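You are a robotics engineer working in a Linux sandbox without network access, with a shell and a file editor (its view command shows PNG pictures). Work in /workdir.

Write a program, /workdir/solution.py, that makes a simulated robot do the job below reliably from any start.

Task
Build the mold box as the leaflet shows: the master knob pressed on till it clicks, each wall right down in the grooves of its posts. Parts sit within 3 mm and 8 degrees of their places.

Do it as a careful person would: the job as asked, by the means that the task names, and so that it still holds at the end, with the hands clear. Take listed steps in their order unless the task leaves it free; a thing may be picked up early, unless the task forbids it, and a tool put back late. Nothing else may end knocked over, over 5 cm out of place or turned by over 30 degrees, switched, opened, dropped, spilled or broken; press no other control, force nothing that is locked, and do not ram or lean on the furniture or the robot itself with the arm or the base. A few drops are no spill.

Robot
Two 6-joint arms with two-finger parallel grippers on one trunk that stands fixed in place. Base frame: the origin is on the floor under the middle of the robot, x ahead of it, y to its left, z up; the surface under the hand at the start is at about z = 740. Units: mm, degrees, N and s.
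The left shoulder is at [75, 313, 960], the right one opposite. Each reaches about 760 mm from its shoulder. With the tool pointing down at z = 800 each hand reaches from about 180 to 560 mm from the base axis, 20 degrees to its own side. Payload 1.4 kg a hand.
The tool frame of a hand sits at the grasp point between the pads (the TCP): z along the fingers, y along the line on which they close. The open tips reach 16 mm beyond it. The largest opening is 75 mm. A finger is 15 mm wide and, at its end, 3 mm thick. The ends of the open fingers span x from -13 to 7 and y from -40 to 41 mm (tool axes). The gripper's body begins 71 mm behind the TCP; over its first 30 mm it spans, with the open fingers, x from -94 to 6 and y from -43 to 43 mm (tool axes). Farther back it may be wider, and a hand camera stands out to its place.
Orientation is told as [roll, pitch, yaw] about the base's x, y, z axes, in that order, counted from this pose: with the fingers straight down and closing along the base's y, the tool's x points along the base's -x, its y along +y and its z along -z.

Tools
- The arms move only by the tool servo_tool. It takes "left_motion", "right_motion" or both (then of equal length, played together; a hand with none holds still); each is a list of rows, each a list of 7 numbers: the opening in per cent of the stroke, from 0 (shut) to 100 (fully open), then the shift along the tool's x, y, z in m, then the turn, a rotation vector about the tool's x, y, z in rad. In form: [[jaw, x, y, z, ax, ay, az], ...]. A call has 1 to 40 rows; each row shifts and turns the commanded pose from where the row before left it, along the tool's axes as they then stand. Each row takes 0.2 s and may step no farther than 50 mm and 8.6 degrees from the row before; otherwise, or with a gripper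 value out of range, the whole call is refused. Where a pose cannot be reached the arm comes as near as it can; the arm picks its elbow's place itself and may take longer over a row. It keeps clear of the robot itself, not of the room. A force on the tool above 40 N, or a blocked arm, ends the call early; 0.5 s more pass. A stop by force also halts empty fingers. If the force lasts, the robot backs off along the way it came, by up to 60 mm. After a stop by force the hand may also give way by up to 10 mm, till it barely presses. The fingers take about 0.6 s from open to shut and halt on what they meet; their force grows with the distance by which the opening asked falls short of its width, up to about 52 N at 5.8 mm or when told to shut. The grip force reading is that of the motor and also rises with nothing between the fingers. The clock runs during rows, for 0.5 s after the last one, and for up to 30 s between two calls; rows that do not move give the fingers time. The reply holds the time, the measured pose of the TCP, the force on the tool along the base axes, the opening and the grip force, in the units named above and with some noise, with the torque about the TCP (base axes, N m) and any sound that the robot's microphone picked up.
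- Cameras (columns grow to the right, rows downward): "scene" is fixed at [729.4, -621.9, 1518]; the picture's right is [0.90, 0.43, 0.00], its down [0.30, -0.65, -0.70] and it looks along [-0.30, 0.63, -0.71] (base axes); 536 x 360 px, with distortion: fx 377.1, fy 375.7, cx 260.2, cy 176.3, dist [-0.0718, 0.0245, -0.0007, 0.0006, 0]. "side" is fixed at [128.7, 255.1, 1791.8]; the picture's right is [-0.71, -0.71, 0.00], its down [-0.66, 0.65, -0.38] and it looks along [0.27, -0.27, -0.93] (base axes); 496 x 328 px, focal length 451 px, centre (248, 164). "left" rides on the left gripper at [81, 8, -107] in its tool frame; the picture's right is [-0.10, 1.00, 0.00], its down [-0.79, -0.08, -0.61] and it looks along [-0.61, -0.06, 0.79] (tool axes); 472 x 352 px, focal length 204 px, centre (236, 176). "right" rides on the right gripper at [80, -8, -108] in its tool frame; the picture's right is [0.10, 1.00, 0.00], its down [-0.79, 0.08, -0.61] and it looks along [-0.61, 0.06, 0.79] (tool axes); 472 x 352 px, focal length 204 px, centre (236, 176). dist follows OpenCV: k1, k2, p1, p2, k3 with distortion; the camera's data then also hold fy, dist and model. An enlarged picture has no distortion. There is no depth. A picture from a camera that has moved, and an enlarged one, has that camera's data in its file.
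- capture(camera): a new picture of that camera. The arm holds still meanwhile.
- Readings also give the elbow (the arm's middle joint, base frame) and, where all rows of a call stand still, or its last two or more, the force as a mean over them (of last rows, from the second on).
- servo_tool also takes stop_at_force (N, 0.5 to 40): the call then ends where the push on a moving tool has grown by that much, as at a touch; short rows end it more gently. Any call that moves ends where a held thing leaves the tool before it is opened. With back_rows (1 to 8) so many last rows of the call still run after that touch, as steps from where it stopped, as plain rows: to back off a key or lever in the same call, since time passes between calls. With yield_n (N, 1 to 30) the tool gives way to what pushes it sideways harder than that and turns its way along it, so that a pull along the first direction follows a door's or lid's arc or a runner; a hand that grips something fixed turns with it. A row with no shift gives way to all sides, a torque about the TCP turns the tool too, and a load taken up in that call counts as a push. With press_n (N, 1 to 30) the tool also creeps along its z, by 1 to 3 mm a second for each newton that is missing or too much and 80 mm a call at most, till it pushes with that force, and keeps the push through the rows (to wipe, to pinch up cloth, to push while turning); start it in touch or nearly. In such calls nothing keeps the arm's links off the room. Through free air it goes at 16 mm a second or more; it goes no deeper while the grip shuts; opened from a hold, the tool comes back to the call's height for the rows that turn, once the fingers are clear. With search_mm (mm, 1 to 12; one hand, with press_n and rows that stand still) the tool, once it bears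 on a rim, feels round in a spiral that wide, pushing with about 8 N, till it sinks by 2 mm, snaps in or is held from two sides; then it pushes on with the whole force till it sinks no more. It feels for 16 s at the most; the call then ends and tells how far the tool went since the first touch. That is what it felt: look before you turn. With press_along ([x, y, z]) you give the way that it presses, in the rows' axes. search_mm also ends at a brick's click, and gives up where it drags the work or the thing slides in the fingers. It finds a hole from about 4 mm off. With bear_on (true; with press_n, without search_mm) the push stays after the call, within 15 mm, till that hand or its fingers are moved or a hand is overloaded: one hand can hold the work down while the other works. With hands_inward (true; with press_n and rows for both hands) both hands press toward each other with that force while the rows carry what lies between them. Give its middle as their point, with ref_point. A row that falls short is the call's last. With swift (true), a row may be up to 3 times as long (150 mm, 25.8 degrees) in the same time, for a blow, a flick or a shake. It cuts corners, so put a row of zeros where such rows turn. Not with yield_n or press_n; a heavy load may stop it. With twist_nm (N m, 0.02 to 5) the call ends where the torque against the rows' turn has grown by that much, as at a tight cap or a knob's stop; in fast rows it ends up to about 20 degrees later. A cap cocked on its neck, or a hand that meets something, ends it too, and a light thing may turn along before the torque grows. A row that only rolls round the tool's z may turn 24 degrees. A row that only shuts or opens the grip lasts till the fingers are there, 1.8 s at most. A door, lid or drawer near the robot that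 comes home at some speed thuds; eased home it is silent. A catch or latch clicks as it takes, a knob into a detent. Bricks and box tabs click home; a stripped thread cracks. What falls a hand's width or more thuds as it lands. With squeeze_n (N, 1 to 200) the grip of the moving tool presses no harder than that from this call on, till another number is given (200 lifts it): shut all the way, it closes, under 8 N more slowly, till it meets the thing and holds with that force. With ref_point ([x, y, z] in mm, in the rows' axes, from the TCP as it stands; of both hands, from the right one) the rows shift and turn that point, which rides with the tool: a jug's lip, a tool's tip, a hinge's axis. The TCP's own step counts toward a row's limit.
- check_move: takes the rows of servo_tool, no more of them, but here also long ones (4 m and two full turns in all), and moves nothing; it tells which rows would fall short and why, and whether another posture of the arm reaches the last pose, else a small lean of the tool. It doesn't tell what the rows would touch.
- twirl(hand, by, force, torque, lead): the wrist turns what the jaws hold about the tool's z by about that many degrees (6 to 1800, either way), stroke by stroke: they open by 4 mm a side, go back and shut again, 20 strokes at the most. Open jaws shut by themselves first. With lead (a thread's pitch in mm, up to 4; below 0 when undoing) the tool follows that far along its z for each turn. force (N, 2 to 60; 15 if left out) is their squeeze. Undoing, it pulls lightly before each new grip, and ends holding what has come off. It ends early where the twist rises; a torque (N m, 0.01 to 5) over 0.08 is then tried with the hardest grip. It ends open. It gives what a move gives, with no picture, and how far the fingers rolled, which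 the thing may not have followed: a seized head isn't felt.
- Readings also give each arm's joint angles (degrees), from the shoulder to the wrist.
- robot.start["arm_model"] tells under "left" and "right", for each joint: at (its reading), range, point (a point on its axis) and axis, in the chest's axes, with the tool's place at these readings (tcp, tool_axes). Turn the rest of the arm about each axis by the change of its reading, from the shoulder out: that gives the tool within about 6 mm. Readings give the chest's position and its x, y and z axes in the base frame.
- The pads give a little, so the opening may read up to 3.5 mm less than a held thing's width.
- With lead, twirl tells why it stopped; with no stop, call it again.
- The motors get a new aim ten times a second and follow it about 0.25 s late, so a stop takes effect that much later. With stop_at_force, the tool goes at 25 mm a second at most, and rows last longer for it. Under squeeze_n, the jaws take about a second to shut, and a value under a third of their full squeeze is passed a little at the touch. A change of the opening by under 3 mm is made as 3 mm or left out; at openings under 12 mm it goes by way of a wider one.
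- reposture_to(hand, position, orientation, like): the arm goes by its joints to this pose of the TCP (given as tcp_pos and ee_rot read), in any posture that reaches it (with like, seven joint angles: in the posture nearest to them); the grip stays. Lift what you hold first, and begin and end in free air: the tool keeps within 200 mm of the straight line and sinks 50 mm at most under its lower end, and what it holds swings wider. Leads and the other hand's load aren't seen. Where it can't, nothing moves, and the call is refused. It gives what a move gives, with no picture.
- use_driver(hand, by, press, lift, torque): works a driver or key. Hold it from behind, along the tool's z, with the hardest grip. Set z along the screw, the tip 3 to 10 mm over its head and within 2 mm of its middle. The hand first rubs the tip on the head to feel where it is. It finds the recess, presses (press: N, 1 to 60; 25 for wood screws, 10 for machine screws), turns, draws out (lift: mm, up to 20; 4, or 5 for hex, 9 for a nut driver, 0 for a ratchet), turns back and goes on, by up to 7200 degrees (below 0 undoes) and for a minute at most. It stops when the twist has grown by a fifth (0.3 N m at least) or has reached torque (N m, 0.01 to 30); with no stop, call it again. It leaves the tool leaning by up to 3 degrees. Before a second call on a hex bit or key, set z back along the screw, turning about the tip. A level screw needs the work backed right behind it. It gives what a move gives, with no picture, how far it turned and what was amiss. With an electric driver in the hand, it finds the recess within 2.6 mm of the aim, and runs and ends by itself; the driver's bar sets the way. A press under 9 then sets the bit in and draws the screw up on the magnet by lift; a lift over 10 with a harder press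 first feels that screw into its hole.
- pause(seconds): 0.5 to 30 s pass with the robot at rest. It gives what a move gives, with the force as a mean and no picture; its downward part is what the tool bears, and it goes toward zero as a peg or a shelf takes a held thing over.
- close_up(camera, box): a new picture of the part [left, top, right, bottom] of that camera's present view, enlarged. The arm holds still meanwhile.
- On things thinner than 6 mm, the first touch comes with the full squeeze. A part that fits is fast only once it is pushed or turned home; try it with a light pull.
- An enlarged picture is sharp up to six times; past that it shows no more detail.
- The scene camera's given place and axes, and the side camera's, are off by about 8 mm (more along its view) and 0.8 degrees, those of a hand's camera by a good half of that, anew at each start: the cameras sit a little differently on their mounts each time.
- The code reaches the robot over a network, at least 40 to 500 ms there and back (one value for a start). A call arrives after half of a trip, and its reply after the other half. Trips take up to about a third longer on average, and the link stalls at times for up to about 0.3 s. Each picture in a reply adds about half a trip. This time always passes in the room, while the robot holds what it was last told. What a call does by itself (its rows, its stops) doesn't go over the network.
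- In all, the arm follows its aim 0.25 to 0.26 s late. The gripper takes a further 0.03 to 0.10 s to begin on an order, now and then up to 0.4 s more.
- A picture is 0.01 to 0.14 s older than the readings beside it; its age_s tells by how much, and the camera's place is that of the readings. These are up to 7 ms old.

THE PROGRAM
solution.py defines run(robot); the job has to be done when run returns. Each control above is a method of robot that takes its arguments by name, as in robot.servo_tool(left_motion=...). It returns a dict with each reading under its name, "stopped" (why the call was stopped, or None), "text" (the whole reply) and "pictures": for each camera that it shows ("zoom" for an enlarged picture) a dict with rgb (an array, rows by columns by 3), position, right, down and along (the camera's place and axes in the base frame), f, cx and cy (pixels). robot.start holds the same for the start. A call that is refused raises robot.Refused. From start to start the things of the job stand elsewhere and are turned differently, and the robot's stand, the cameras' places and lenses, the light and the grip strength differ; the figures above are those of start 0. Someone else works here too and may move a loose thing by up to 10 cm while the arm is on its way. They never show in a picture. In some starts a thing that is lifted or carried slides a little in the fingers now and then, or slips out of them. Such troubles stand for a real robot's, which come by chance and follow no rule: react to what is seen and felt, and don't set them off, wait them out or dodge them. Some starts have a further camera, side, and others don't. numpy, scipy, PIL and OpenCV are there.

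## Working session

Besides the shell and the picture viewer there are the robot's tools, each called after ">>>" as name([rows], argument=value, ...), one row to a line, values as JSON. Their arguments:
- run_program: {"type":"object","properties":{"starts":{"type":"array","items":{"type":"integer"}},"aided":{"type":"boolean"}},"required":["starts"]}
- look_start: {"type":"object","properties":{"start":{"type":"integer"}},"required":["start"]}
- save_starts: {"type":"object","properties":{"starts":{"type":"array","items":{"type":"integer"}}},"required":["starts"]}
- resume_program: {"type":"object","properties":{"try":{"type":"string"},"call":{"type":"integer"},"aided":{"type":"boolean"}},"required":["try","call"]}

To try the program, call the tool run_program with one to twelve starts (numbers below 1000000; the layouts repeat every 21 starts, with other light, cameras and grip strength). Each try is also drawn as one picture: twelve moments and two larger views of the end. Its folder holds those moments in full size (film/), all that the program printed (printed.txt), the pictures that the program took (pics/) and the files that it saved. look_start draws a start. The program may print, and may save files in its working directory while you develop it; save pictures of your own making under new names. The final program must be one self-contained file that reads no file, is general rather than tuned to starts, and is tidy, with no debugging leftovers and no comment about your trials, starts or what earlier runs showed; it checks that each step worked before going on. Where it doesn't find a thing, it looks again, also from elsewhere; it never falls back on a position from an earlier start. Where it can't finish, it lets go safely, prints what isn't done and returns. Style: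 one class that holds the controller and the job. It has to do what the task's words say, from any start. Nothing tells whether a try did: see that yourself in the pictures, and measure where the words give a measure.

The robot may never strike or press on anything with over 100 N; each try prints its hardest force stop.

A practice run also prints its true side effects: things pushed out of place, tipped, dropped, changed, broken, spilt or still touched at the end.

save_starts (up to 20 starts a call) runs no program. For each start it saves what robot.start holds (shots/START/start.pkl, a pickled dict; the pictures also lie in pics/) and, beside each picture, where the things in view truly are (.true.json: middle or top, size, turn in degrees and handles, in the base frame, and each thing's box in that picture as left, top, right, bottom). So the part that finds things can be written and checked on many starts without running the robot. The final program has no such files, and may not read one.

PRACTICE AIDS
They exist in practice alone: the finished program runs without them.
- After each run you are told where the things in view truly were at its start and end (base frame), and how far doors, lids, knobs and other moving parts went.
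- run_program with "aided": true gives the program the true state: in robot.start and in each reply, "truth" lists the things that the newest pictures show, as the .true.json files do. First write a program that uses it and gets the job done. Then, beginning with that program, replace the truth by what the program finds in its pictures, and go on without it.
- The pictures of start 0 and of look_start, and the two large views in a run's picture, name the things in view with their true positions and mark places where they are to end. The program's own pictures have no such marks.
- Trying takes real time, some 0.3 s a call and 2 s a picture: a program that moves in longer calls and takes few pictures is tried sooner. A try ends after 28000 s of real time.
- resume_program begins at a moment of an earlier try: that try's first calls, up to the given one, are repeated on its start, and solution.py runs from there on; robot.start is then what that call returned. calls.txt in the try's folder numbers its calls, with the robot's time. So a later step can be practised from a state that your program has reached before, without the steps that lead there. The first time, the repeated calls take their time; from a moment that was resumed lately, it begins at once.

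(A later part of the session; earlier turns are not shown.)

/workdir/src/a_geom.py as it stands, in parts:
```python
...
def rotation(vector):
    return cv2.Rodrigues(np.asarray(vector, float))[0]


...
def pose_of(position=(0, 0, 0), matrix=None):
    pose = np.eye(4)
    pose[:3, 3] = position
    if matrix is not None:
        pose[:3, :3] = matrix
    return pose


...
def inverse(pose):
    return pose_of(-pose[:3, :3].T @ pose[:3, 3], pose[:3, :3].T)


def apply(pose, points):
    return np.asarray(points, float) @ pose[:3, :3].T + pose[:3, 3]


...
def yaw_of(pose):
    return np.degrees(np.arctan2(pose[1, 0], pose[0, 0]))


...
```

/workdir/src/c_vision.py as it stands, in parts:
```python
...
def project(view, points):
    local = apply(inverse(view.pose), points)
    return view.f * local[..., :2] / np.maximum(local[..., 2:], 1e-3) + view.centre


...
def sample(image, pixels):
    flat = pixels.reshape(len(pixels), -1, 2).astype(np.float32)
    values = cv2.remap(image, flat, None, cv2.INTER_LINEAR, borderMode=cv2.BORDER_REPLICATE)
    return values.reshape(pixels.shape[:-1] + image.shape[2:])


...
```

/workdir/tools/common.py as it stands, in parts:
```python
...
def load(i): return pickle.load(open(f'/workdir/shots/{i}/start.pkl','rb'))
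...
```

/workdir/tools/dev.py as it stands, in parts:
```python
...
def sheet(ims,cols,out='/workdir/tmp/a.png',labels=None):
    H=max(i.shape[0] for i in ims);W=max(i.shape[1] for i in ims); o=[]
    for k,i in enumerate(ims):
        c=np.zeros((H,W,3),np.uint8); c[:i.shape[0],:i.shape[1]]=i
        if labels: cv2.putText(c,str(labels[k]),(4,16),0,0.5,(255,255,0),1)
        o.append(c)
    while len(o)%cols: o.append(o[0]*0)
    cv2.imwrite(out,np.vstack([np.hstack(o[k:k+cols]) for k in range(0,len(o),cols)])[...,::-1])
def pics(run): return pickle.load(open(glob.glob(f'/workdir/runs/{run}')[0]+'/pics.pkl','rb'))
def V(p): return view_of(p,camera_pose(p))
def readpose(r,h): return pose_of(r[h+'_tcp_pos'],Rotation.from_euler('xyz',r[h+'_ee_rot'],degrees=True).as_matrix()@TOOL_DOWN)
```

```bash
cd /workdir && cat exp/m1.py exp/m2.py exp/m4.py exp/m5.py exp/e4.py tools/common.py; python3 -c "
import pickle,pprint
s=pickle.load(open('shots/0/start.pkl','rb'))
pprint.pprint(s['arm_model'],width=200)
print([k for k in s])
print(s['text'][:3000])
"; ls shots/0 shots/0/pics; cat shots/0/pics/*scene.true.json | head -c 2500
```

```text
import sys; sys.path.insert(0,'/workdir/tools')
from dev import *
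from scipy.optimize import least_squares
def plate(hx=62,hy=74,t=10,px=40,py=52,pw=3.5,ph=14,pc=1.2,pz=2,cr=4,ch=11,cc=1,cz=1.5,tx=12,ty=22,tz=4):
    peg=loft(ring(square(pw),0),ring(square(pw),ph-pz),ring(square(pw-pc),ph))
    return joined([box(-hx,hx,-hy,hy,-t,0),box(-tx,tx,hy,hy+ty,-t,-t+tz),box(-tx,tx,-hy-ty,-hy,-t,-t+tz),lathe((cr,0),(cr,ch-cz),(cr-cc,ch))]+[placed(peg,pose_of((a*px,b*py,0))) for a in(1,-1) for b in(1,-1)])
def shapefit(maker,par,free,sets,rounds=(4,3,2,1.5,1.5)):
    # sets: list of [views,pose,screens]
    par=dict(par)
    for span in rounds:
        A=[];b=[]
        S=maker(**par); dS=[maker(**{**par,k:par[k]+0.01}) for k in free]
        H=np.eye(len(free))*0.1; g=np.zeros(len(free))
        for st in sets:
            views,pose,scr=st
            f=fit_shape(views,S,pose,spread(50,20),scr,spans=(span,span)); st[1]=pose=f.pose
            J=[];K=[];r=[];w=[]
            for v in views:
                P=placed(S,pose); pts,px,n,_=edge_points(v,P,scr)
                if not len(pts): continue
                off,cl=edge_offsets(v,px,n,span)
                a,bb=P.edges[:,0],P.edges[:,1]; d=bb-a
                t=np.clip(np.einsum('nej,ej->ne',pts[:,None]-a,d)/(np.sum(d*d,1)+1e-12),0,1)
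                e=np.linalg.norm(pts[:,None]-a-t[...,None]*d,axis=2).argmin(1); t=t[np.arange(len(e)),e][:,None]
                rt=edge_rates(v,pts,n,pose[:3,3])
                cols=[]
                for s2 in dS:
                    E=placed(s2,pose).edges[e]; cols.append(np.sum((E[:,0]+t*(E[:,1]-E[:,0])-pts)/0.01*rt[:,:3],1))
                J.append(rt);K.append(np.array(cols).T);r.append(off);w.append(cl/(1+(off/(span*.5))**2)**2)
            J,K,r,w=map(np.concatenate,(J,K,r,w))
            N=np.linalg.inv((J.T*w)@J+np.eye(6)*1e-3); JK=(J.T*w)@K
            H+=(K.T*w)@K-JK.T@N@JK; g+=K.T@(w*r)-JK.T@N@(J.T@(w*r))
        d=np.linalg.solve(H,g)
        for k,x in zip(free,d): par[k]+=x
    print({k:(round(float(par[k]),2),round(float(s),2)) for k,s in zip(free,np.sqrt(np.diag(np.linalg.inv(H))))})
    return par
def white(v):
    g=v.tones.min(axis=2); m=np.median(g[:150]); return np.clip((g/np.percentile(g,30)-1.2)/0.4,0,1).astype(np.float32)
if __name__=='__main__':
    import inspect
    par={k:v.default for k,v in inspect.signature(plate).parameters.items()}
    P=pics('007_start0'); sets=[];ims=[]
    for h in('right','left'):
      for k in (0,1,10,11,12,14,15,16):
        c=V(P[f'{h}_c{k}']); z=V(P[f'{h}_z{k}']); S=plate()
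        pose,sc=slide_to_match(c,S,upright(P['plate']),white(c),35)
        f=fit_shape([c],S,pose,spread(30,10),spans=(10,8,5,3,2)); f=fit_shape([c,z],S,f.pose,spread(30,10))
        print(h,k,round(sc,2),round(f.support,2),f.pose[:3,3],np.degrees(rotation_vector(f.pose[:3,:3])))
        if f.support>0.3: sets.append([[c,z],f.pose,NOTHING])
    par=shapefit(plate,par,[k for k in par if k not in('px','py')],sets,rounds=(6,5,4,3,3,2,2,1.5))
    sheet([overlay(s[0][1],placed(plate(**par),s[1])) for s in sets[:4]],2)
import sys; sys.path.insert(0,'/workdir/exp')
from m1 import *
import inspect
par={k:v.default for k,v in inspect.signature(plate).parameters.items()}
P=pics('007_start0'); sets=[]
for h in('right','left'):
  for k in (0,1,10,12,14,15,16):
    c=V(P[f'{h}_c{k}']); z=V(P[f'{h}_z{k}']); S=plate()
    pose,sc=slide_to_match(c,S,upright(P['plate']),white(c),35)
    f=fit_shape([c],S,pose,spread(30,10),spans=(10,8,5,3,2)); f=fit_shape([c,z],S,f.pose,spread(30,10))
    if f.support>0.3: sets.append([[z],f.pose,NOTHING])
Q=pics('005_start0'); S=plate()
c=V(Q['c3']); pose,sc=slide_to_match(c,S,upright(P['plate']),white(c),35); f=fit_shape([c],S,pose,spread(30,10),spans=(10,8,5,3,2))
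sets.append([[c,V(Q['c5']),V(Q['c6'])],f.pose,NOTHING])
par=shapefit(plate,par,[k for k in par if k not in('hy',)],sets,rounds=(4,3,3,2,2,1.5))
ims=[overlay(v,placed(plate(**par),sets[-1][1])) for v in sets[-1][0][1:]]
def post(h=11,H=50,g=3,d=5):
    o=np.array([[-h,-h],[h,-h],[h,-g],[h-d,-g],[h-d,g],[h,g],[h,h],[g,h],[g,h-d],[-g,h-d],[-g,h],[-h,h]],float)
    sol=joined([box(-h,h-d,-h,h-d,0,H),box(-h,h,-h,-g,0,H),box(-h,-g,-h,h,0,H),box(g,h,g,h,0,H)]).solids
    return Shape(loft_edges([ring(o,0),ring(o,H)]),sol)
def blue(v):
    t=v.tones; return np.clip(((t[...,2]-t[...,0])/(t.sum(2)/3+20)-0.2)/0.4,0,1).astype(np.float32)
sets=[]
for n in ('a3','a5'):
    v=V(Q[n]); S=post()
    pose,sc=slide_to_match(v,S,upright([415,-132,740],91),blue(v),80)
    f=fit_shape([v],S,pose,spread(30,10),spans=(12,8,5,3,2)); print(n,sc,f.support,f.pose[:3,3],f.sigma[:3],np.degrees(f.sigma[3:]),np.degrees(difference(f.pose,upright([415,-132,740],91))[3:]))
    sets.append([[v],f.pose,NOTHING])
R=pics('007_start9'); v=V(R['right_tip'])
pp=shapefit(post,dict(h=11,H=50,g=3,d=5),['H','g','d'],sets,rounds=(5,4,3,2,2))
ims+=[overlay(s[0][0],placed(post(**pp),s[1])) for s in sets]
sheet(ims,2)
import sys; sys.path.insert(0,'/workdir/tools')
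from dev import *
from kin0 import Arm
from scipy.optimize import least_squares
D=pickle.load(open('/workdir/tmp/cal.pkl','rb'))
for st in (0,4,9,14):
    s=pics(f'007_start{st}')['start']; A={}
    for h in('right','left'):
        a=Arm(s['arm_model'][h],np.array(s['chest position'])); rows=[]
        mount=inverse(readpose(s,h))@camera_pose(s['pictures'][h]); prev=None; sg=np.zeros(6)
        for r in D[st,h]:
            q=np.radians(np.array(r['q'])[a.k]); p,R,J,P=a.fk(q)
            if prev is not None: sg=np.clip(sg+(q-prev)/np.radians(0.15),-1,1)
            prev=q
            if r['sup']>0.75 and r['k']>0:
                c=r['cam'][:3,3]; ax=J[3:].T
                Jc=np.vstack([np.cross(ax,c-P).T,ax.T])
                pts=[(P[1]+P[2])/2,(P[2]+P[3])/2,(P[3]+p)/2]; m=[1.2,1.0,1.3]
                tau=[sum(mm*np.cross(pt-P[j],[0,0,-9.81e-3])@ax[j] for i,(mm,pt) in enumerate(zip(m,pts)) if i>=min(j-1,2)) for j in range(6)]
                rows.append((r,Jc,np.array(tau),sg.copy()))
        A[h]=rows
    def res(x,show=False):
        pl=upright([x[0],x[1],750.5],x[2]); out=[]
        for i,h in enumerate(A):
            y=x[3+24*i:27+24*i]; o=[]
            for r,Jc,tau,sg in A[h]:
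                true=pl@inverse(r['plate'])@r['cam']
                pred=nudged(r['cam'],Jc@np.radians(y[:6]+y[12:18]*tau-y[18:24]*sg))@pose_of(y[6:9],rotation(np.radians(y[9:12])))
                T=pose_of([0,0,134]); d=difference(true@T,pred@T); o.append(np.r_[d[:3],np.degrees(d[3:])])
            o=np.array(o); out+=[(o/np.r_[.3,.3,.3,.08,.08,.08]).ravel(),y/np.r_[[1.5]*6,[3]*3,[.4]*3,[.2]*6,[.2]*6]]
            if show: print(st,h,len(o),'off',y[:6],'mount',y[6:12],'\n     sag',y[12:18],'lash',y[18:],'rms',o.std(0))
        if show: print('  plate',x[:3])
        return np.concatenate(out)
    x=least_squares(res,np.r_[pics(f'007_start{st}')['plate'][:2],0,np.zeros(48)],loss='soft_l1').x; res(x,True)
import sys; sys.path.insert(0,'/workdir/tools')
from dev import *
from scipy.optimize import least_squares
# finger silhouette as free 3D polylines (for the +y finger at zero opening)
def lines(x):
    outer=np.array([[7,x[0],x[1]],[7,x[2],x[3]],[7,x[4],x[5]]]); 
    back=np.array([[x[6],0,16],[x[7],x[8],-12],[x[9],x[10],-40]])
    return outer,back
def fingers(x,w):
    out=[]
    for sg in(1,-1):
        R=[]
        for z,xb,yi,yo in ((x[5],x[9],x[10],x[4]),(x[3],x[7],x[8],x[2]),(x[1],x[6],0,x[0])):
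            a,b=sorted((sg*(w/2+yi),sg*(w/2+yo))); R.append(ring(rectangle(xb,7,a,b),z))
        out+= [loft(R[0],R[1]),loft(R[1],R[2])]
    return joined(out)
x=np.array([2,16,5.5,-12,15,-45,-4,-28,0.3,-62,1.5])
sets=[]
for st in (0,4,9,14):
    P=pics(f'007_start{st}'); L=pickle.load(open(f'/workdir/runs/007_start{st}/log.pkl','rb')); s=P['start']
    for h,o in(('right',3),('left',26)):
        mount=inverse(readpose(s,h))@camera_pose(s['pictures'][h])
        vs=[(view_of(P[f'{h}_{n}'],mount),L[o+k][ 'r'][h+'_gripper_width']) for n,k in(('f100',0),('f50',1),('f0',2))]
        v,w=vs[0]; S=fingers(x,w)
        dark=-np.log(v.tones.mean(2)+10)
        pose,sc=slide_to_match(v,S,np.eye(4),np.clip(dark,-np.log(110),0),35)
        pose=pose_of(pose[:3,3]); f=fit_shape([v],S,pose,spread(5,0.5),spans=(14,10,8,5,3,2),prior=np.eye(4))
        sets.append([vs,f.pose,st,h])
for span in (10,8,6,5,4,3,3,2,2):
    H=np.eye(len(x))*0.05; H[1,1]=H[5,5]=1e6; g=np.zeros(len(x)); dx=[x+0.01*e for e in np.eye(len(x))]; store=[]
    for st in sets:
        vs,pose=st[:2]; J=[];K=[];r=[];W=[]
        for v,w in vs:
            Pl=placed(fingers(x,w),pose); pts,px,n,ol=edge_points(v,Pl,NOTHING)
            loc=apply(inverse(pose),pts); k=ol&(loc[:,2]>-42)
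            if w<5: k&=np.abs(loc[:,1])>1.5
            pts,px,n=pts[k],px[k],n[k]
            off,cl=edge_offsets(v,px,n,span)
            a,bb=Pl.edges[:,0],Pl.edges[:,1]; d=bb-a
            t=np.clip(np.einsum('nej,ej->ne',pts[:,None]-a,d)/(np.sum(d*d,1)+1e-12),0,1)
            e=np.linalg.norm(pts[:,None]-a-t[...,None]*d,axis=2).argmin(1); t=t[np.arange(len(e)),e][:,None]
            rt=edge_rates(v,pts,n,pose[:3,3]); cols=[]
            for x2 in dx:
                E=placed(fingers(x2,w),pose).edges[e]; cols.append(np.sum((E[:,0]+t*(E[:,1]-E[:,0])-pts)/0.01*rt[:,:3],1))
            J.append(rt);K.append(np.array(cols).T);r.append(off);W.append(0.2*cl/(1+(off/(span*.5))**2)**2)
        J,K,r,W=map(np.concatenate,(J,K,r,W)); pr=spread(4,0.3)**-2; back=difference(np.eye(4),pose)
        N=np.linalg.inv((J.T*W)@J+np.diag(pr)); JK=(J.T*W)@K; gj=J.T@(W*r)+pr*back
        H+=(K.T*W)@K-JK.T@N@JK; g+=K.T@(W*r)-JK.T@N@gj; store.append((N,gj,JK,np.median(np.abs(r))))
    d=np.linalg.solve(H,g); x=x+d
    for st,(N,gj,JK,_) in zip(sets,store): st[1]=nudged(st[1],N@(gj-JK@d))
print(x,[round(s[3],2) for s in store])
for vs,pose,st,h in sets:
    m=vs[0][0].pose; e=difference(inverse(m)@inverse(pose)@m,np.eye(4)); print(st,h,e[:3],np.degrees(e[3:]),' finger shift',pose[:3,3])
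sheet([overlay(v,placed(fingers(x,w),sets[i][1]),s=1.3) for i in(0,3) for v,w in sets[i][0]],3)
import cv2
def proj(p,X):
    X=np.atleast_2d(X)-np.array(p['position'])
    x=X@np.array(p['right']);y=X@np.array(p['down']);z=X@np.array(p['along'])
    x=x/z;y=y/z
    if 'dist' in p:
        k1,k2,p1,p2,k3=p['dist'];r=x*x+y*y;g=1+k1*r+k2*r*r+k3*r**3
        x,y=x*g,y*g
    return np.c_[x*p['f']+p['cx'],y*p.get('fy',p['f'])+p['cy']]
def findplate(s):
    best=[]
    for c in ('scene','side'):
        p=s['pictures'][c]
        X,Y=np.meshgrid(np.arange(650,400,-1),np.arange(250,-250,-1),indexing='ij')
        uv=proj(p,np.c_[X.ravel(),Y.ravel(),np.full(X.size,750)]).astype(np.float32).reshape(*X.shape,2)
        im=cv2.remap(p['rgb'],uv[...,0],uv[...,1],cv2.INTER_LINEAR)
        g=im.min(axis=2); m=(g>np.median(g)*1.45).astype(np.uint8)
        m=cv2.morphologyEx(m,cv2.MORPH_CLOSE,np.ones((15,15)));m=cv2.morphologyEx(m,cv2.MORPH_OPEN,np.ones((35,35)))
        for cc in cv2.findContours(m,0,1)[0]:
            r=cv2.minAreaRect(cc)
            if 14000<r[1][0]*r[1][1]<22000: best.append([650-r[0][1],250-r[0][0],750])
    return np.mean(best,0)
def run(robot):
    b=B(robot).init(); C=findplate(robot.start); print(C)
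    b.pics['plate']=C; b.pics['start']={k:v for k,v in robot.start.items()}
    b.zoom('scene',C,260,'scene'); b.zoom('side',C,260,'side')
    b.go('left',[280,450,980],ori(0,0)); b.go('right',[280,-450,980],ori(0,0))
    for h,sg in(('right',1),('left',-1)):
        b.go(h,[420,-250*sg,900],ori(0,0))
        for jaw in (100,50,0):
            p,R=b.cmd[h]; b.go(h,p,R,jaw=jaw,still=4); p,R=b.pose(h); b.zoom(h,p+R@[0,0,-10],150,f'{h}_f{jaw}')
        b.zoom(h,p+R@[0,0,10],40,f'{h}_tip')
        k=0
        for d,yaw,tilt in [((-20,-20,130),0,20),((0,0,80),0,25),((0,0,81),0,25),((0,0,90),0,25),((0,0,80),0,25),((0,10,80),0,25),((0,0,80),0,25),((0,0,80),4,25),((0,0,80),0,25),((20,20,80),0,40),((-20,-30,100),-30,10),((0,0,100),40,30),((0,-20,90),90,25),((0,0,90),90,45),((-30,-30,130),70,10),((-20,-20,70),20,15),((-80,-100,130),30,20),((-120,-50,130),0,25)]:
            b.go(h,C+np.array(d)*[1,sg,1],ori(yaw*sg,tilt),jaw=100,still=1)
            b.cap(h,f'{h}_c{k}'); b.zoom(h,C,260,f'{h}_z{k}'); k+=1
        b.go(h,[280,-450*sg,980],ori(0,0))
    b.savepics(); b.save()
import pickle, json, glob, numpy as np, cv2
def load(i): return pickle.load(open(f'/workdir/shots/{i}/start.pkl','rb'))
def truth(i):
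    th={}
    for f in glob.glob(f'/workdir/shots/{i}/pics/*.true.json'):
        for t in json.load(open(f))['things']:
            th[(t['name'],tuple(t['centre']))]=t
    return [t for k,t in sorted(th.items())]
def proj(p,X):
    X=np.atleast_2d(X)-np.array(p['position'])
    x=X@np.array(p['right']);y=X@np.array(p['down']);z=X@np.array(p['along'])
    x=x/z;y=y/z
    if 'dist' in p:
        k1,k2,p1,p2,k3=p['dist'];r=x*x+y*y;g=1+k1*r+k2*r*r+k3*r**3
        x,y=x*g+2*p1*x*y+p2*(r+2*x*x),y*g+p1*(r+2*y*y)+2*p2*x*y
    return np.c_[x*p['f']+p['cx'],y*p.get('fy',p['f'])+p['cy']]
def topview(p,z=750,x0=200,x1=900,y0=-650,y1=550,s=1.0):
    xs=np.arange(x1,x0,-1/s);ys=np.arange(y1,y0,-1/s)
    X,Y=np.meshgrid(xs,ys,indexing='ij')
    uv=proj(p,np.c_[X.ravel(),Y.ravel(),np.full(X.size,z)]).astype(np.float32).reshape(*X.shape,2)
    return cv2.remap(p['rgb'],uv[...,0],uv[...,1],cv2.INTER_LINEAR)
{'left': {'at': [-39.35, 4.39, 0.0, 90.69, 84.4, 90.45, -39.21],
          'axis': [[0.0, 0.0, -1.0], [-0.634, 0.7733, 0.0], [0.0, 0.0, 0.0], [-0.634, 0.7733, 0.0], [-0.634, 0.7733, 0.0], [0.7733, 0.634, 0.0092], [-0.0021, -0.0119, 0.9999]],
          'point': [[60.0, 300.0, -40.9], [75.5, 312.7, 0.0], [75.5, 312.7, 0.0], [91.1, 325.5, 263.2], [283.9, 483.5, 301.3], [315.0, 509.0, 227.7], [284.5, 484.4, 192.0]],
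          'range': [[-148.0, 173.0], [-88.0, 118.0], [0.0, 0.0], [2.0, 175.0], [-88.0, 88.0], [2.0, 178.0], [-118.0, 118.0]],
          'slides': [False, False, False, False, False, False, False],
          'tcp': [240.8, 485.9, 60.9],
          'tool_axes': [[-1.0, -0.0024, -0.0022], [-0.0024, 0.9999, 0.0119], [0.0021, 0.0119, -0.9999]]},
 'right': {'at': [-26.83, 5.18, 0.0, 103.02, 71.3, 90.34, -26.73],
           'axis': [[0.0, 0.0, 1.0], [0.4514, 0.8923, 0.0], [0.0, 0.0, 0.0], [0.4514, 0.8923, 0.0], [0.4514, 0.8923, 0.0], [-0.8923, 0.4514, -0.0087], [0.005, -0.0092, -0.9999]],
           'point': [[60.0, -300.0, -40.9], [77.9, -309.0, 0.0], [77.9, -309.0, 0.0], [99.1, -319.8, 262.9], [323.5, -433.3, 243.4], [359.3, -451.4, 169.7], [324.3, -433.9, 134.1]],
           'range': [[-148.0, 173.0], [-88.0, 118.0], [0.0, 0.0], [2.0, 175.0], [-88.0, 88.0], [2.0, 178.0], [-118.0, 118.0]],
           'slides': [False, False, False, False, False, False, False],
           'tcp': [280.9, -435.1, 2.9],
           'tool_axes': [[-1.0, 0.0018, -0.0051], [0.0019, 1.0, -0.0092], [0.005, -0.0092, -0.9999]]}}
['stopped', 'text', 'time', 'left_tcp_pos', 'left_ee_rot', 'left_contact_force', 'left_ft_torque', 'left_gripper_width', 'left_grasp_force', 'left_joint angles', 'left_elbow', 'right_tcp_pos', 'right_ee_rot', 'right_contact_force', 'right_ft_torque', 'right_gripper_width', 'right_grasp_force', 'right_joint angles', 'right_elbow', 'chest position', 'chest axes', 'pictures', 'arm_model']
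time: 0.0
left_tcp_pos: [240.8, 486.1, 1020.9]
left_ee_rot: [0.7, -0.1, 0.2]
left_contact_force: [-0.4, -0.3, -0.1]
left_ft_torque: [0.03, 0.0, -0.01]
left_gripper_width: 75.0
left_grasp_force: 0.0
left_joint angles: [-39.3, 4.4, 0.0, 90.7, 84.4, 90.4, -39.2]
left_elbow: [91.1, 324.9, 1223.1]
right_tcp_pos: [281.1, -434.9, 963.0]
right_ee_rot: [-0.5, -0.3, -0.1]
right_contact_force: [0.3, 0.7, -0.5]
right_ft_torque: [0.0, 0.0, 0.03]
right_gripper_width: 75.0
right_grasp_force: 0.2
right_joint angles: [-26.8, 5.2, 0.0, 103.0, 71.3, 90.3, -26.7]
right_elbow: [99.0, -319.8, 1223.0]
chest position: [0.2, 0.0, 960.0]
chest axes: [[1.0, 0.0004, 0.0], [-0.0004, 1.0, 0.0], [0.0, 0.0, 1.0]]
shots/0:
pics
start.pkl

shots/0/pics:
000_left.json
000_left.png
000_left.true.json
000_right.json
000_right.png
000_right.true.json
000_scene.json
000_scene.png
000_scene.true.json
000_side.json
000_side.png
000_side.true.json
{"time_s": 0.0, "things": [{"name": "corner post", "centre": [370.0, -3.0, 765.0], "size": [22.0, 22.0, 50.0], "yaw": 109.0, "tilt": 0, "foot_top_z": [740.0, 790.0], "box": [230, 172, 239, 191]}, {"name": "corner post", "centre": [462.0, -73.0, 765.0], "size": [22.0, 22.0, 50.0], "yaw": -79.0, "tilt": 0, "foot_top_z": [740.0, 790.0], "box": [249, 200, 259, 220]}, {"name": "corner post", "centre": [415.0, -132.0, 765.0], "size": [22.0, 22.0, 50.0], "yaw": 91.0, "tilt": 0, "foot_top_z": [740.0, 790.0], "box": [220, 211, 233, 231]}, {"name": "corner post", "centre": [613.0, -291.0, 765.0], "size": [22.0, 22.0, 50.0], "yaw": 82.0, "tilt": 0, "foot_top_z": [740.0, 790.0], "box": [266, 294, 282, 318]}, {"name": "long mold wall", "centre": [367.0, 267.0, 769.0], "size": [90.0, 4.0, 50.0], "yaw": -72.0, "tilt": 0, "foot_top_z": [744.0, 794.0], "box": [271, 112, 275, 138]}, {"name":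 "short mold wall", "centre": [409.0, 281.0, 769.0], "size": [66.0, 4.0, 50.0], "yaw": -72.0, "tilt": 0, "foot_top_z": [744.0, 794.0], "box": [284, 115, 288, 137]}, {"name": "long mold wall", "centre": [451.0, 294.0, 769.0], "size": [90.0, 4.0, 50.0], "yaw": -72.0, "tilt": 0, "foot_top_z": [744.0, 794.0], "box": [298, 114, 302, 141]}, {"name": "short mold wall", "centre": [493.0, 307.0, 769.0], "size": [66.0, 4.0, 50.0], "yaw": -72.0, "tilt": 0, "foot_top_z": [744.0, 794.0], "box": [312, 117, 315, 139]}, {"name": "master knob", "centre": [618.0, -132.0, 755.0], "size": [42.0, 42.0, 30.0], "yaw": 66.0, "tilt": 0, "foot_top_z": [740.0, 770.0], "box": [293, 242, 312, 260]}, {"name": "wall holder", "centre": [430.0, 287.0, 748.0], "size": [112.0, 164.0, 16.0], "yaw": -72.0, "tilt": 0, "foot_top_z": [740.0, 756.0], "box": [265, 119, 319, 148]}]}
```

View /workdir/start0/pics/000_scene.png

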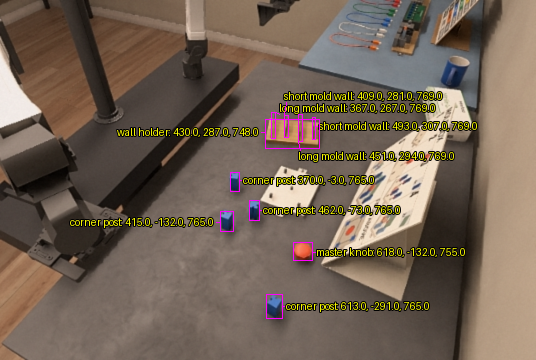

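View /workdir/start0/pics/000_side.png

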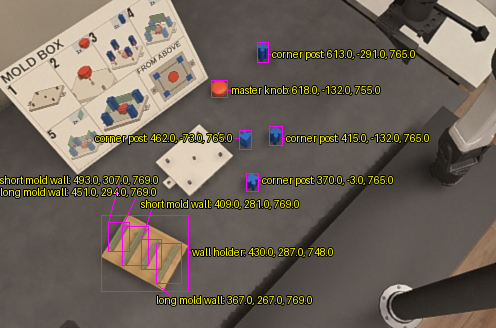

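```bash
cd /workdir && cat tools/showp.py; python3 -c "
import pickle
for r in ('005_start0','006_start0','008_start6'): print(r,list(pickle.load(open(f'runs/{r}/pics.pkl','rb'))))
"; cat exp/e3.py; cat shots/0/pics/*side.true.json | python3 -c "
import json,sys
for t in json.load(sys.stdin)['things']: print(t['name'],t['centre'],t['size'],t['yaw'])"
```

```text
import sys,pickle,glob,numpy as np,cv2
run=sys.argv[1]
if run=='last': run=sorted(glob.glob('/workdir/runs/*'))[-1]
P=pickle.load(open(run+'/pics.pkl','rb'))
cols=int(sys.argv[2]); sc=float(sys.argv[3]); names=sys.argv[4:] or list(P)
ims=[]
for n in names:
    im=cv2.resize(P[n]['rgb'],None,fx=sc,fy=sc,interpolation=cv2.INTER_CUBIC); c=np.zeros((int(360*sc)+1,int(500*sc),3),np.uint8); im=im[:c.shape[0],:c.shape[1]]; c[:im.shape[0],:im.shape[1]]=im
    cv2.putText(c,n,(5,18),0,0.6,(255,255,0),1); ims.append(c)
while len(ims)%cols: ims.append(ims[0]*0)
cv2.imwrite('/workdir/tmp/a.png',np.vstack([np.hstack(ims[k:k+cols]) for k in range(0,len(ims),cols)])[...,::-1])
005_start0 ['a1', 'a2', 'a3', 'a4', 'a5', 'a6', 'a7', 'a8', 'b1', 'b2', 'b3', 'b4', 'b5', 'b6', 'b7', 'c1', 'c2', 'c3', 'c4', 'c5', 'c6']
006_start0 ['k1', 'k2', 'k3', 'g0', 'k4', 'g1', 'k5', 'g2', 'g3', 'g4', 'w0', 'w1', 'w2', 'w3', 'w4', 'w5', 'w6', 'w7', 'w8']
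008_start6 ['k1', 'k2', 'p1', 'p2', 'p3']
def run(robot):
    b=B(robot).init(); h='right'
    R=ori(12,40); P=np.array([618.,-132,762])
    b.go(h,P+[-30,0,120],R); b.go(h,P-60*R[:,2],R); b.zoom(h,P-[0,0,5],80,'k1')
    b.go(h,P,R,step=15); b.zoom(h,P-[0,0,5],110,'k2')
    b.go(h,P,R,jaw=0,still=3); 
    b.go(h,P+[-30,0,100],R); b.zoom(h,P+[-30,0,92],90,'k3')
    b.go(h,[420,-100,900],ori(0,40))
    b.go('left',[420,150,1000],ori(-90,50)); b.go('left',[420,50,880],ori(-90,53)); b.cap('left','g0')
    b.zoom('left',[420,-100,895],60,'k4'); b.zoom('left',[370,-100,970],330,'g1')
    b.go(h,[420,-100,1000],ori(0,40)); b.zoom('left',[420,-100,995],60,'k5')
    b.go(h,[420,-100,900],ori(0,0)); b.zoom('left',[420,-100,970],300,'g2')
    b.go(h,[420,-100,900],ori(-80,0)); b.zoom('left',[420,-100,970],300,'g3')
    b.go(h,[400,-150,900],ori(90,0)); b.zoom('left',[400,-120,970],300,'g4')
    b.go(h,[400,-300,950],ori(0,0))
    h='left'
    R=ori(-72,30); P=np.array([451.,294,782])
    b.go(h,[420,150,1000],ori(-90,50)); b.go(h,P+[0,0,100],R,jaw=35);  b.cap(h,'w0'); b.zoom(h,P-[0,0,15],250,'w1')
    b.go(h,P-50*R[:,2],R); b.zoom(h,P-[0,0,15],200,'w2')
    b.go(h,P,R,step=15); b.cap(h,'w3')
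    b.go(h,P,R,jaw=0,still=3); b.zoom(h,P-[0,0,15],150,'w4')
    b.go(h,P+[0,0,80],R,step=10); b.zoom(h,P+[0,0,65],150,'w5')
    b.go(h,[482,48,830],ori(-90,30)); b.zoom(h,[482,48,815],150,'w6'); b.zoom('scene',[482,48,815],150,'w7'); b.zoom('side',[482,48,815],150,'w8')
    b.savepics()
corner post [370.0, -3.0, 765.0] [22.0, 22.0, 50.0] 109.0
corner post [462.0, -73.0, 765.0] [22.0, 22.0, 50.0] -79.0
corner post [415.0, -132.0, 765.0] [22.0, 22.0, 50.0] 91.0
corner post [613.0, -291.0, 765.0] [22.0, 22.0, 50.0] 82.0
long mold wall [367.0, 267.0, 769.0] [90.0, 4.0, 50.0] -72.0
short mold wall [409.0, 281.0, 769.0] [66.0, 4.0, 50.0] -72.0
long mold wall [451.0, 294.0, 769.0] [90.0, 4.0, 50.0] -72.0
short mold wall [493.0, 307.0, 769.0] [66.0, 4.0, 50.0] -72.0
master knob [618.0, -132.0, 755.0] [42.0, 42.0, 30.0] 66.0
wall holder [430.0, 287.0, 748.0] [112.0, 164.0, 16.0] -72.0
```

```bash
cd /workdir && python3 tools/showp.py runs/006_start0 3 1.2 w0 w1 w2 w4 w5 w6 k1 k3 g1
```

```text
(no output)
```

View /workdir/tmp/a.png

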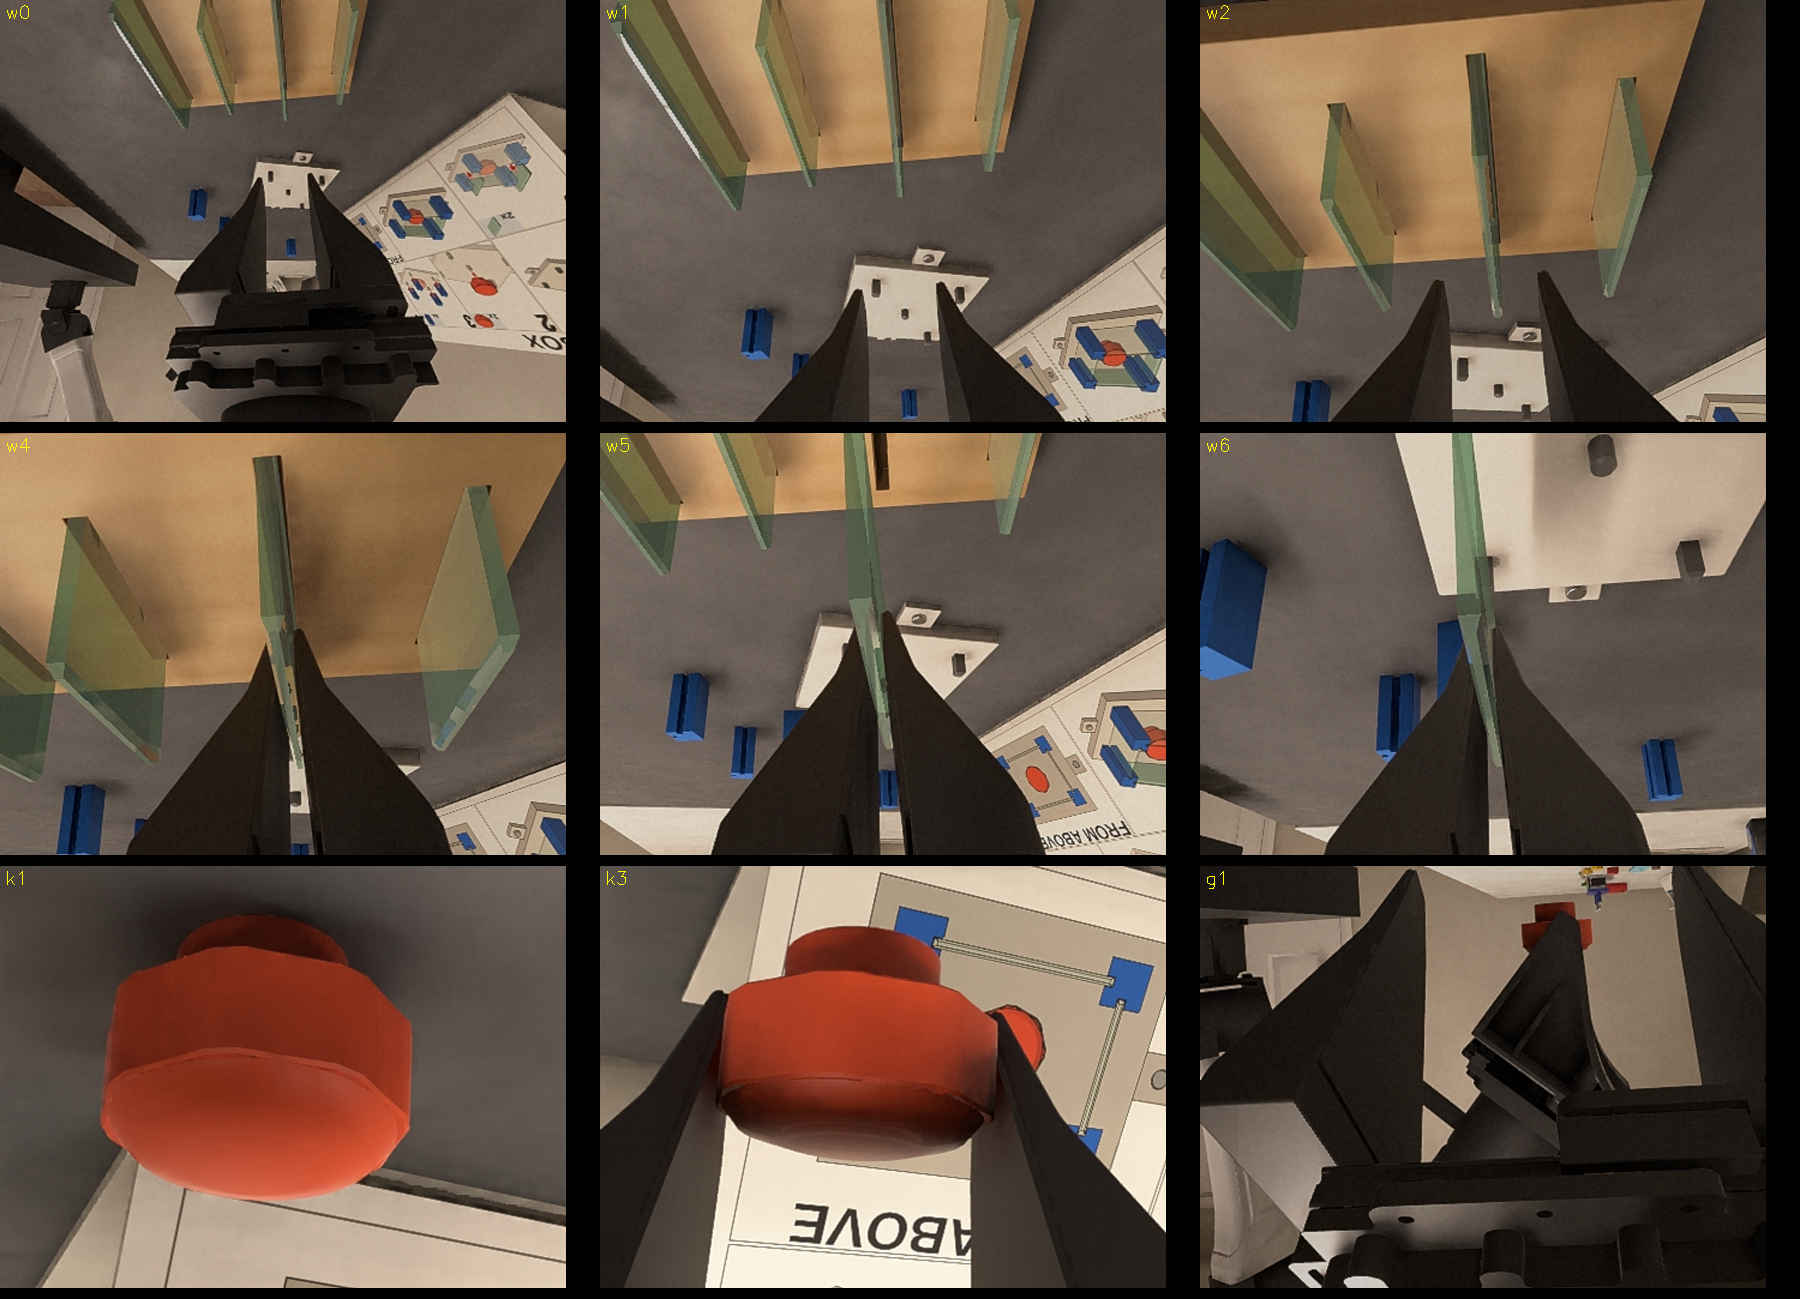

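```bash
cd /workdir && cat > src/b_arm.py <<'EOF'

# ---------------------------------------------------------------------------
# An arm. Its six angles turn about z, y, y, y, x and z of its root, and are
# zero with the upper arm upright and the fingers straight down.
# ---------------------------------------------------------------------------

JOINT_AXES = np.eye(3)[[2, 1, 1, 1, 0, 2]]
JOINT_POINTS = np.array([[0, 0, 0], [20, 0, 0], [20, 0, 264], [265, 0, 324],
                         [265, 0, 250], [265, 0, 250]], float)
TOOL_AT_ZERO = pose_of((221, 0, 83.7), TOOL_DOWN)
WRIST_IN_TOOL = apply(inverse(TOOL_AT_ZERO), JOINT_POINTS[5])
JOINT_LIMITS = np.radians([[-140, -88, -68, -88, -88, -118], [140, 118, 85, 88, 88, 118]])
LINK_WEIGHTS = np.array([12.0, 10.0, 13.0])


def forward(root, angles):
    """The tool's pose, and a point on each joint's axis with its direction."""
    pose, points, axes = root, [], []
    for point, axis, angle in zip(JOINT_POINTS, JOINT_AXES, angles):
        points.append(apply(pose, point))
        axes.append(pose[:3, :3] @ axis)
        turn = rotation(axis * angle)
        pose = pose @ pose_of(point - turn @ point, turn)
    return pose @ TOOL_AT_ZERO, np.array(points), np.array(axes)


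def backward(root, poses):
    """The angles for each of the tool poses; out of reach, the arm is stretched."""
    local = inverse(root) @ poses
    wrist = local[..., :3, :3] @ WRIST_IN_TOOL + local[..., :3, 3]
    swing = np.arctan2(wrist[..., 1], wrist[..., 0])
    cos, sin = np.cos(swing)[..., None], np.sin(swing)[..., None]
    x, y, z = np.moveaxis(local[..., :3, :3] @ TOOL_DOWN, -2, 0)
    x, y = cos * x + sin * y, cos * y - sin * x
    pitch = np.arctan2(x[..., 2], z[..., 2])
    roll = np.arcsin(np.clip(-y[..., 2], -1, 1))
    spin = np.arctan2(y[..., 0], y[..., 1])
    upper, fore, drop = np.diff(JOINT_POINTS[1:5], axis=0)
    out = np.hypot(wrist[..., 0], wrist[..., 1]) - JOINT_POINTS[1, 0] - drop[2] * np.sin(pitch)
    high = wrist[..., 2] - drop[2] * np.cos(pitch)
    a, b = np.linalg.norm(upper), np.linalg.norm(fore)
    bend = np.arccos(np.clip((out ** 2 + high ** 2 - a * a - b * b) / (2 * a * b), -1, 1))
    shoulder = np.arctan2(out, high) - np.arctan2(b * np.sin(bend), a + b * np.cos(bend))
    elbow = bend - np.arctan2(fore[0], fore[2])
    return np.stack([swing, shoulder, elbow, pitch - shoulder - elbow, roll, spin], axis=-1)


def leeway(angles):
    """How far, in degrees, the joints are from the nearest of their limits."""
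    return np.degrees(np.minimum(angles - JOINT_LIMITS[0], JOINT_LIMITS[1] - angles).min(axis=-1))


def gravity_torques(root, angles):
    """Roughly what the links' weight puts on each joint, in N m."""
    tool, points, axes = forward(root, angles)
    middles = (points[1:4] + np.array([points[2], points[3], tool[:3, 3]])) / 2
    torques = np.cross(middles[None] - points[:, None], -UP) * LINK_WEIGHTS[:, None] / 1000
    carried = np.arange(3) >= np.minimum(np.arange(6) - 1, 2)[:, None]
    return np.einsum("jl,jlk,jk->j", carried, torques, axes)
EOF
cat > tmp/t1.py <<'EOF'
import sys; sys.path.insert(0,'/workdir/tools')
from dev import *
import common
for i in range(0,40,3):
    s=common.load(i); chest=pose_of(s['chest position'],np.array(s['chest axes']).T)
    o=[]
    for h,sg in(('right',1),('left',-1)):
        p=s['arm_model'][h]['point'][0]; root=chest@pose_of((p[0],p[1],0))
        T=readpose(s,h); q=backward(root,T); j=np.array(s[h+'_joint angles'])[[0,1,3,4,5,6]]
        b=(j-[0,0,90,90,90,0])*[sg,1,1,1,-sg,-sg]
        o+=[np.degrees(q)-b, np.array(gap(forward(root,q)[0],T))]
    print(i,s['chest position'],np.round(yaw_of(chest),2),*o,s['left_tcp_pos'],s['right_tcp_pos'])
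print(gravity_torques(root,q))
EOF
python3 tmp/t1.py; python3 - <<'EOF'
import pickle,sys
sys.path.insert(0,'/workdir/tools')
from dev import *
L=pickle.load(open('/workdir/runs/007_start4/log.pkl','rb'))
for l in L[8:24:2]:
    r=l['r'];h=l['h'];sg=1 if h=='right' else -1
    chest=pose_of(r['chest position'],np.array(r['chest axes']).T); root=chest@pose_of((60,-300*sg,0))
    q=backward(root,readpose(r,h)); j=np.array(r[h+'_joint angles'])[[0,1,3,4,5,6]]
    print(r['chest position'],j,np.degrees(q)-(j-[0,0,90,90,90,0])*[sg,1,1,1,-sg,-sg],r[h+'_tcp_pos'],r[h+'_ee_rot'])
EOF
```

```text
0 [0.2, 0.0, 960.0] 0.02 [-0.06 -0.06  0.04  0.03 -0.01  0.04] [0. 0.] [ 0.05  0.01 -0.03 -0.01  0.08  0.02] [0. 0.] [240.8, 486.1, 1020.9] [281.1, -434.9, 963.0]
3 [-0.1, -0.0, 960.0] 0.0 [ 0.02  0.01  0.    0.05 -0.04 -0.02] [0. 0.] [ 0.06  0.09 -0.04  0.02 -0.06 -0.06] [0. 0.] [317.0, 107.6, 963.9] [341.4, -196.8, 963.6]
6 [0.1, 0.1, 960.0] 0.0 [-0.02 -0.01  0.01 -0.02 -0.03  0.12] [0. 0.] [ 0.   -0.01  0.04 -0.07 -0.02 -0.01] [0. 0.] [241.4, 491.0, 963.2] [279.9, -435.2, 984.3]
9 [0.2, 0.0, 959.9] 0.02 [-0.08 -0.08  0.12 -0.06 -0.02  0.06] [0. 0.] [ 0.   -0.05 -0.03  0.03  0.06 -0.03] [0. 0.] [259.1, 467.6, 963.1] [266.8, -460.2, 1020.5]
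12 [-0.0, 0.1, 960.1] 0.02 [ 0.04 -0.03  0.01 -0.03 -0.04 -0.06] [0. 0.] [ 0.02 -0.01  0.07 -0.09  0.01  0.05] [0. 0.] [259.3, 467.8, 1008.3] [307.1, -128.7, 963.7]
15 [0.0, -0.1, 960.1] 0.0 [ 0.01 -0.    0.05 -0.03  0.04 -0.01] [0. 0.] [ 0.02 -0.03  0.03 -0.09 -0.02 -0.02] [0. 0.] [259.0, 466.5, 1001.7] [265.8, -460.4, 962.6]
18 [-0.1, -0.0, 960.1] 0.02 [ 0.07 -0.08  0.06 -0.04 -0.    0.01] [0. 0.] [ 0.02  0.06 -0.03 -0.06  0.02  0.06] [0. 0.] [254.9, 476.4, 963.9] [271.4, -453.0, 961.0]
21 [0.0, -0.0, 959.8] 0.0 [ 0.09 -0.03 -0.11  0.05 -0.11 -0.09] [0. 0.] [ 0.   -0.02 -0.01  0.11  0.08 -0.  ] [0. 0.] [240.4, 485.4, 963.9] [309.8, -122.6, 964.3]
24 [0.0, 0.0, 959.8] 0.0 [ 0.   -0.04 -0.01  0.04 -0.02 -0.  ] [0. 0.] [ 0.06  0.01 -0.    0.04  0.05  0.04] [0. 0.] [282.3, 433.9, 997.4] [238.7, -487.7, 1003.2]
27 [0.0, 0.2, 960.0] 0.02 [-0.04 -0.05  0.06 -0.02  0.06  0.12] [0. 0.] [-0.07  0.03  0.11 -0.05  0.03  0.04] [0. 0.] [240.3, 489.6, 963.4] [314.6, -112.3, 963.9]
30 [0.1, 0.0, 960.0] 0.0 [-0.    0.06 -0.02  0.06 -0.05 -0.1 ] [0. 0.] [-0.04 -0.02  0.    0.    0.04  0.04] [0. 0.] [258.6, 466.7, 963.0] [350.3, -182.2, 963.8]
33 [0.0, 0.1, 960.0] 0.02 [ 0.06 -0.    0.    0.05 -0.04 -0.08] [0. 0.] [-0.03 -0.03  0.01  0.07  0.06  0.1 ] [0. 0.] [259.0, 467.5, 962.5] [304.5, -134.8, 963.9]
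36 [-0.1, 0.2, 960.1] 0.02 [-0.02 -0.   -0.04  0.04  0.1   0.1 ] [0. 0.] [-0.04  0.06 -0.05  0.07  0.05  0.01] [0. 0.] [347.6, 188.6, 963.9] [264.5, -459.1, 962.3]
39 [0.1, -0.0, 960.0] 0.0 [ 0.02  0.04  0.03 -0.01 -0.02 -0.02] [0. 0.] [-0.02 -0.07  0.01 -0.03  0.01  0.02] [0. 0.] [253.7, 473.0, 963.6] [270.4, -452.3, 961.1]
[ 0.    4.9   4.31 -0.22 -0.18  0.  ]
[-0.0, 0.0, 960.0] [ 34.5  59.2  49.9  50.1 103.6  31.8] [-0.05  0.04 -0.09  0.03 -0.    0.06] [521.9, -3.3, 833.1] [0.0, -24.7, 0.2]
[-0.0, 0.0, 960.0] [ 34.5  59.2  49.5  50.3 103.6  31.8] [ 0.04  0.    0.02 -0.03 -0.09 -0.07] [522.2, -2.2, 834.9] [0.1, -24.9, 0.1]
[-0.0, 0.0, 960.0] [ 34.8  60.1  50.1  49.6 103.8  32.2] [ 0.01 -0.18  0.41 -0.22 -0.02  0.08] [519.0, -1.6, 823.9] [-0.4, -24.3, 0.3]
[-0.0, 0.0, 960.0] [ 34.6  59.1  50.8  49.  103.6  31.7] [-0.01 -0.11  0.13 -0.1  -0.    0.01] [521.6, -1.9, 830.6] [0.2, -25.0, 0.3]
[-0.0, 0.0, 960.0] [30.  71.8 19.9 83.  98.8 59.4] [-0.02  0.22 -0.45  0.28  0.04 -0.07] [502.3, -30.8, 850.0] [0.1, -10.2, -29.9]
[-0.0, 0.0, 960.0] [ 28.2  62.5  41.2  63.5  68.2 -59.1] [ 0.03 -0.12  0.14 -0.09  0.06  0.01] [521.4, -21.8, 841.2] [-0.3, -25.2, 89.9]
[-0.0, 0.0, 960.0] [ 32.7  68.3  20.   83.3  83.6 -37.1] [-0.04  0.2  -0.46  0.23  0.04 -0.03] [492.9, -31.7, 880.4] [0.0, -10.6, 70.2]
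[-0.0, 0.0, 960.0] [27.3 29.5 90.5 40.4 89.1 -2.3] [-0.02  0.02 -0.01  0.11  0.04  0.08] [442.6, -101.7, 877.9] [0.1, -19.5, 29.8]
```

```bash
cd /workdir && cat > tmp/t2.py <<'EOF'
import sys; sys.path.insert(0,'/workdir/tools')
from dev import *
import common
ims=[]
for i in range(0,24):
    s=common.load(i); p=s['pictures']['side']; v=V(p)
    X,Y=np.meshgrid(np.arange(950,250,-3),np.arange(500,-600,-3),indexing='ij')
    ims.append(sample(v.rgb,project(v,np.stack([X,Y,X*0+745.],-1))))
sheet(ims,5,labels=list(range(24)))
EOF
python3 tmp/t2.py
```

```text
(no output)
```

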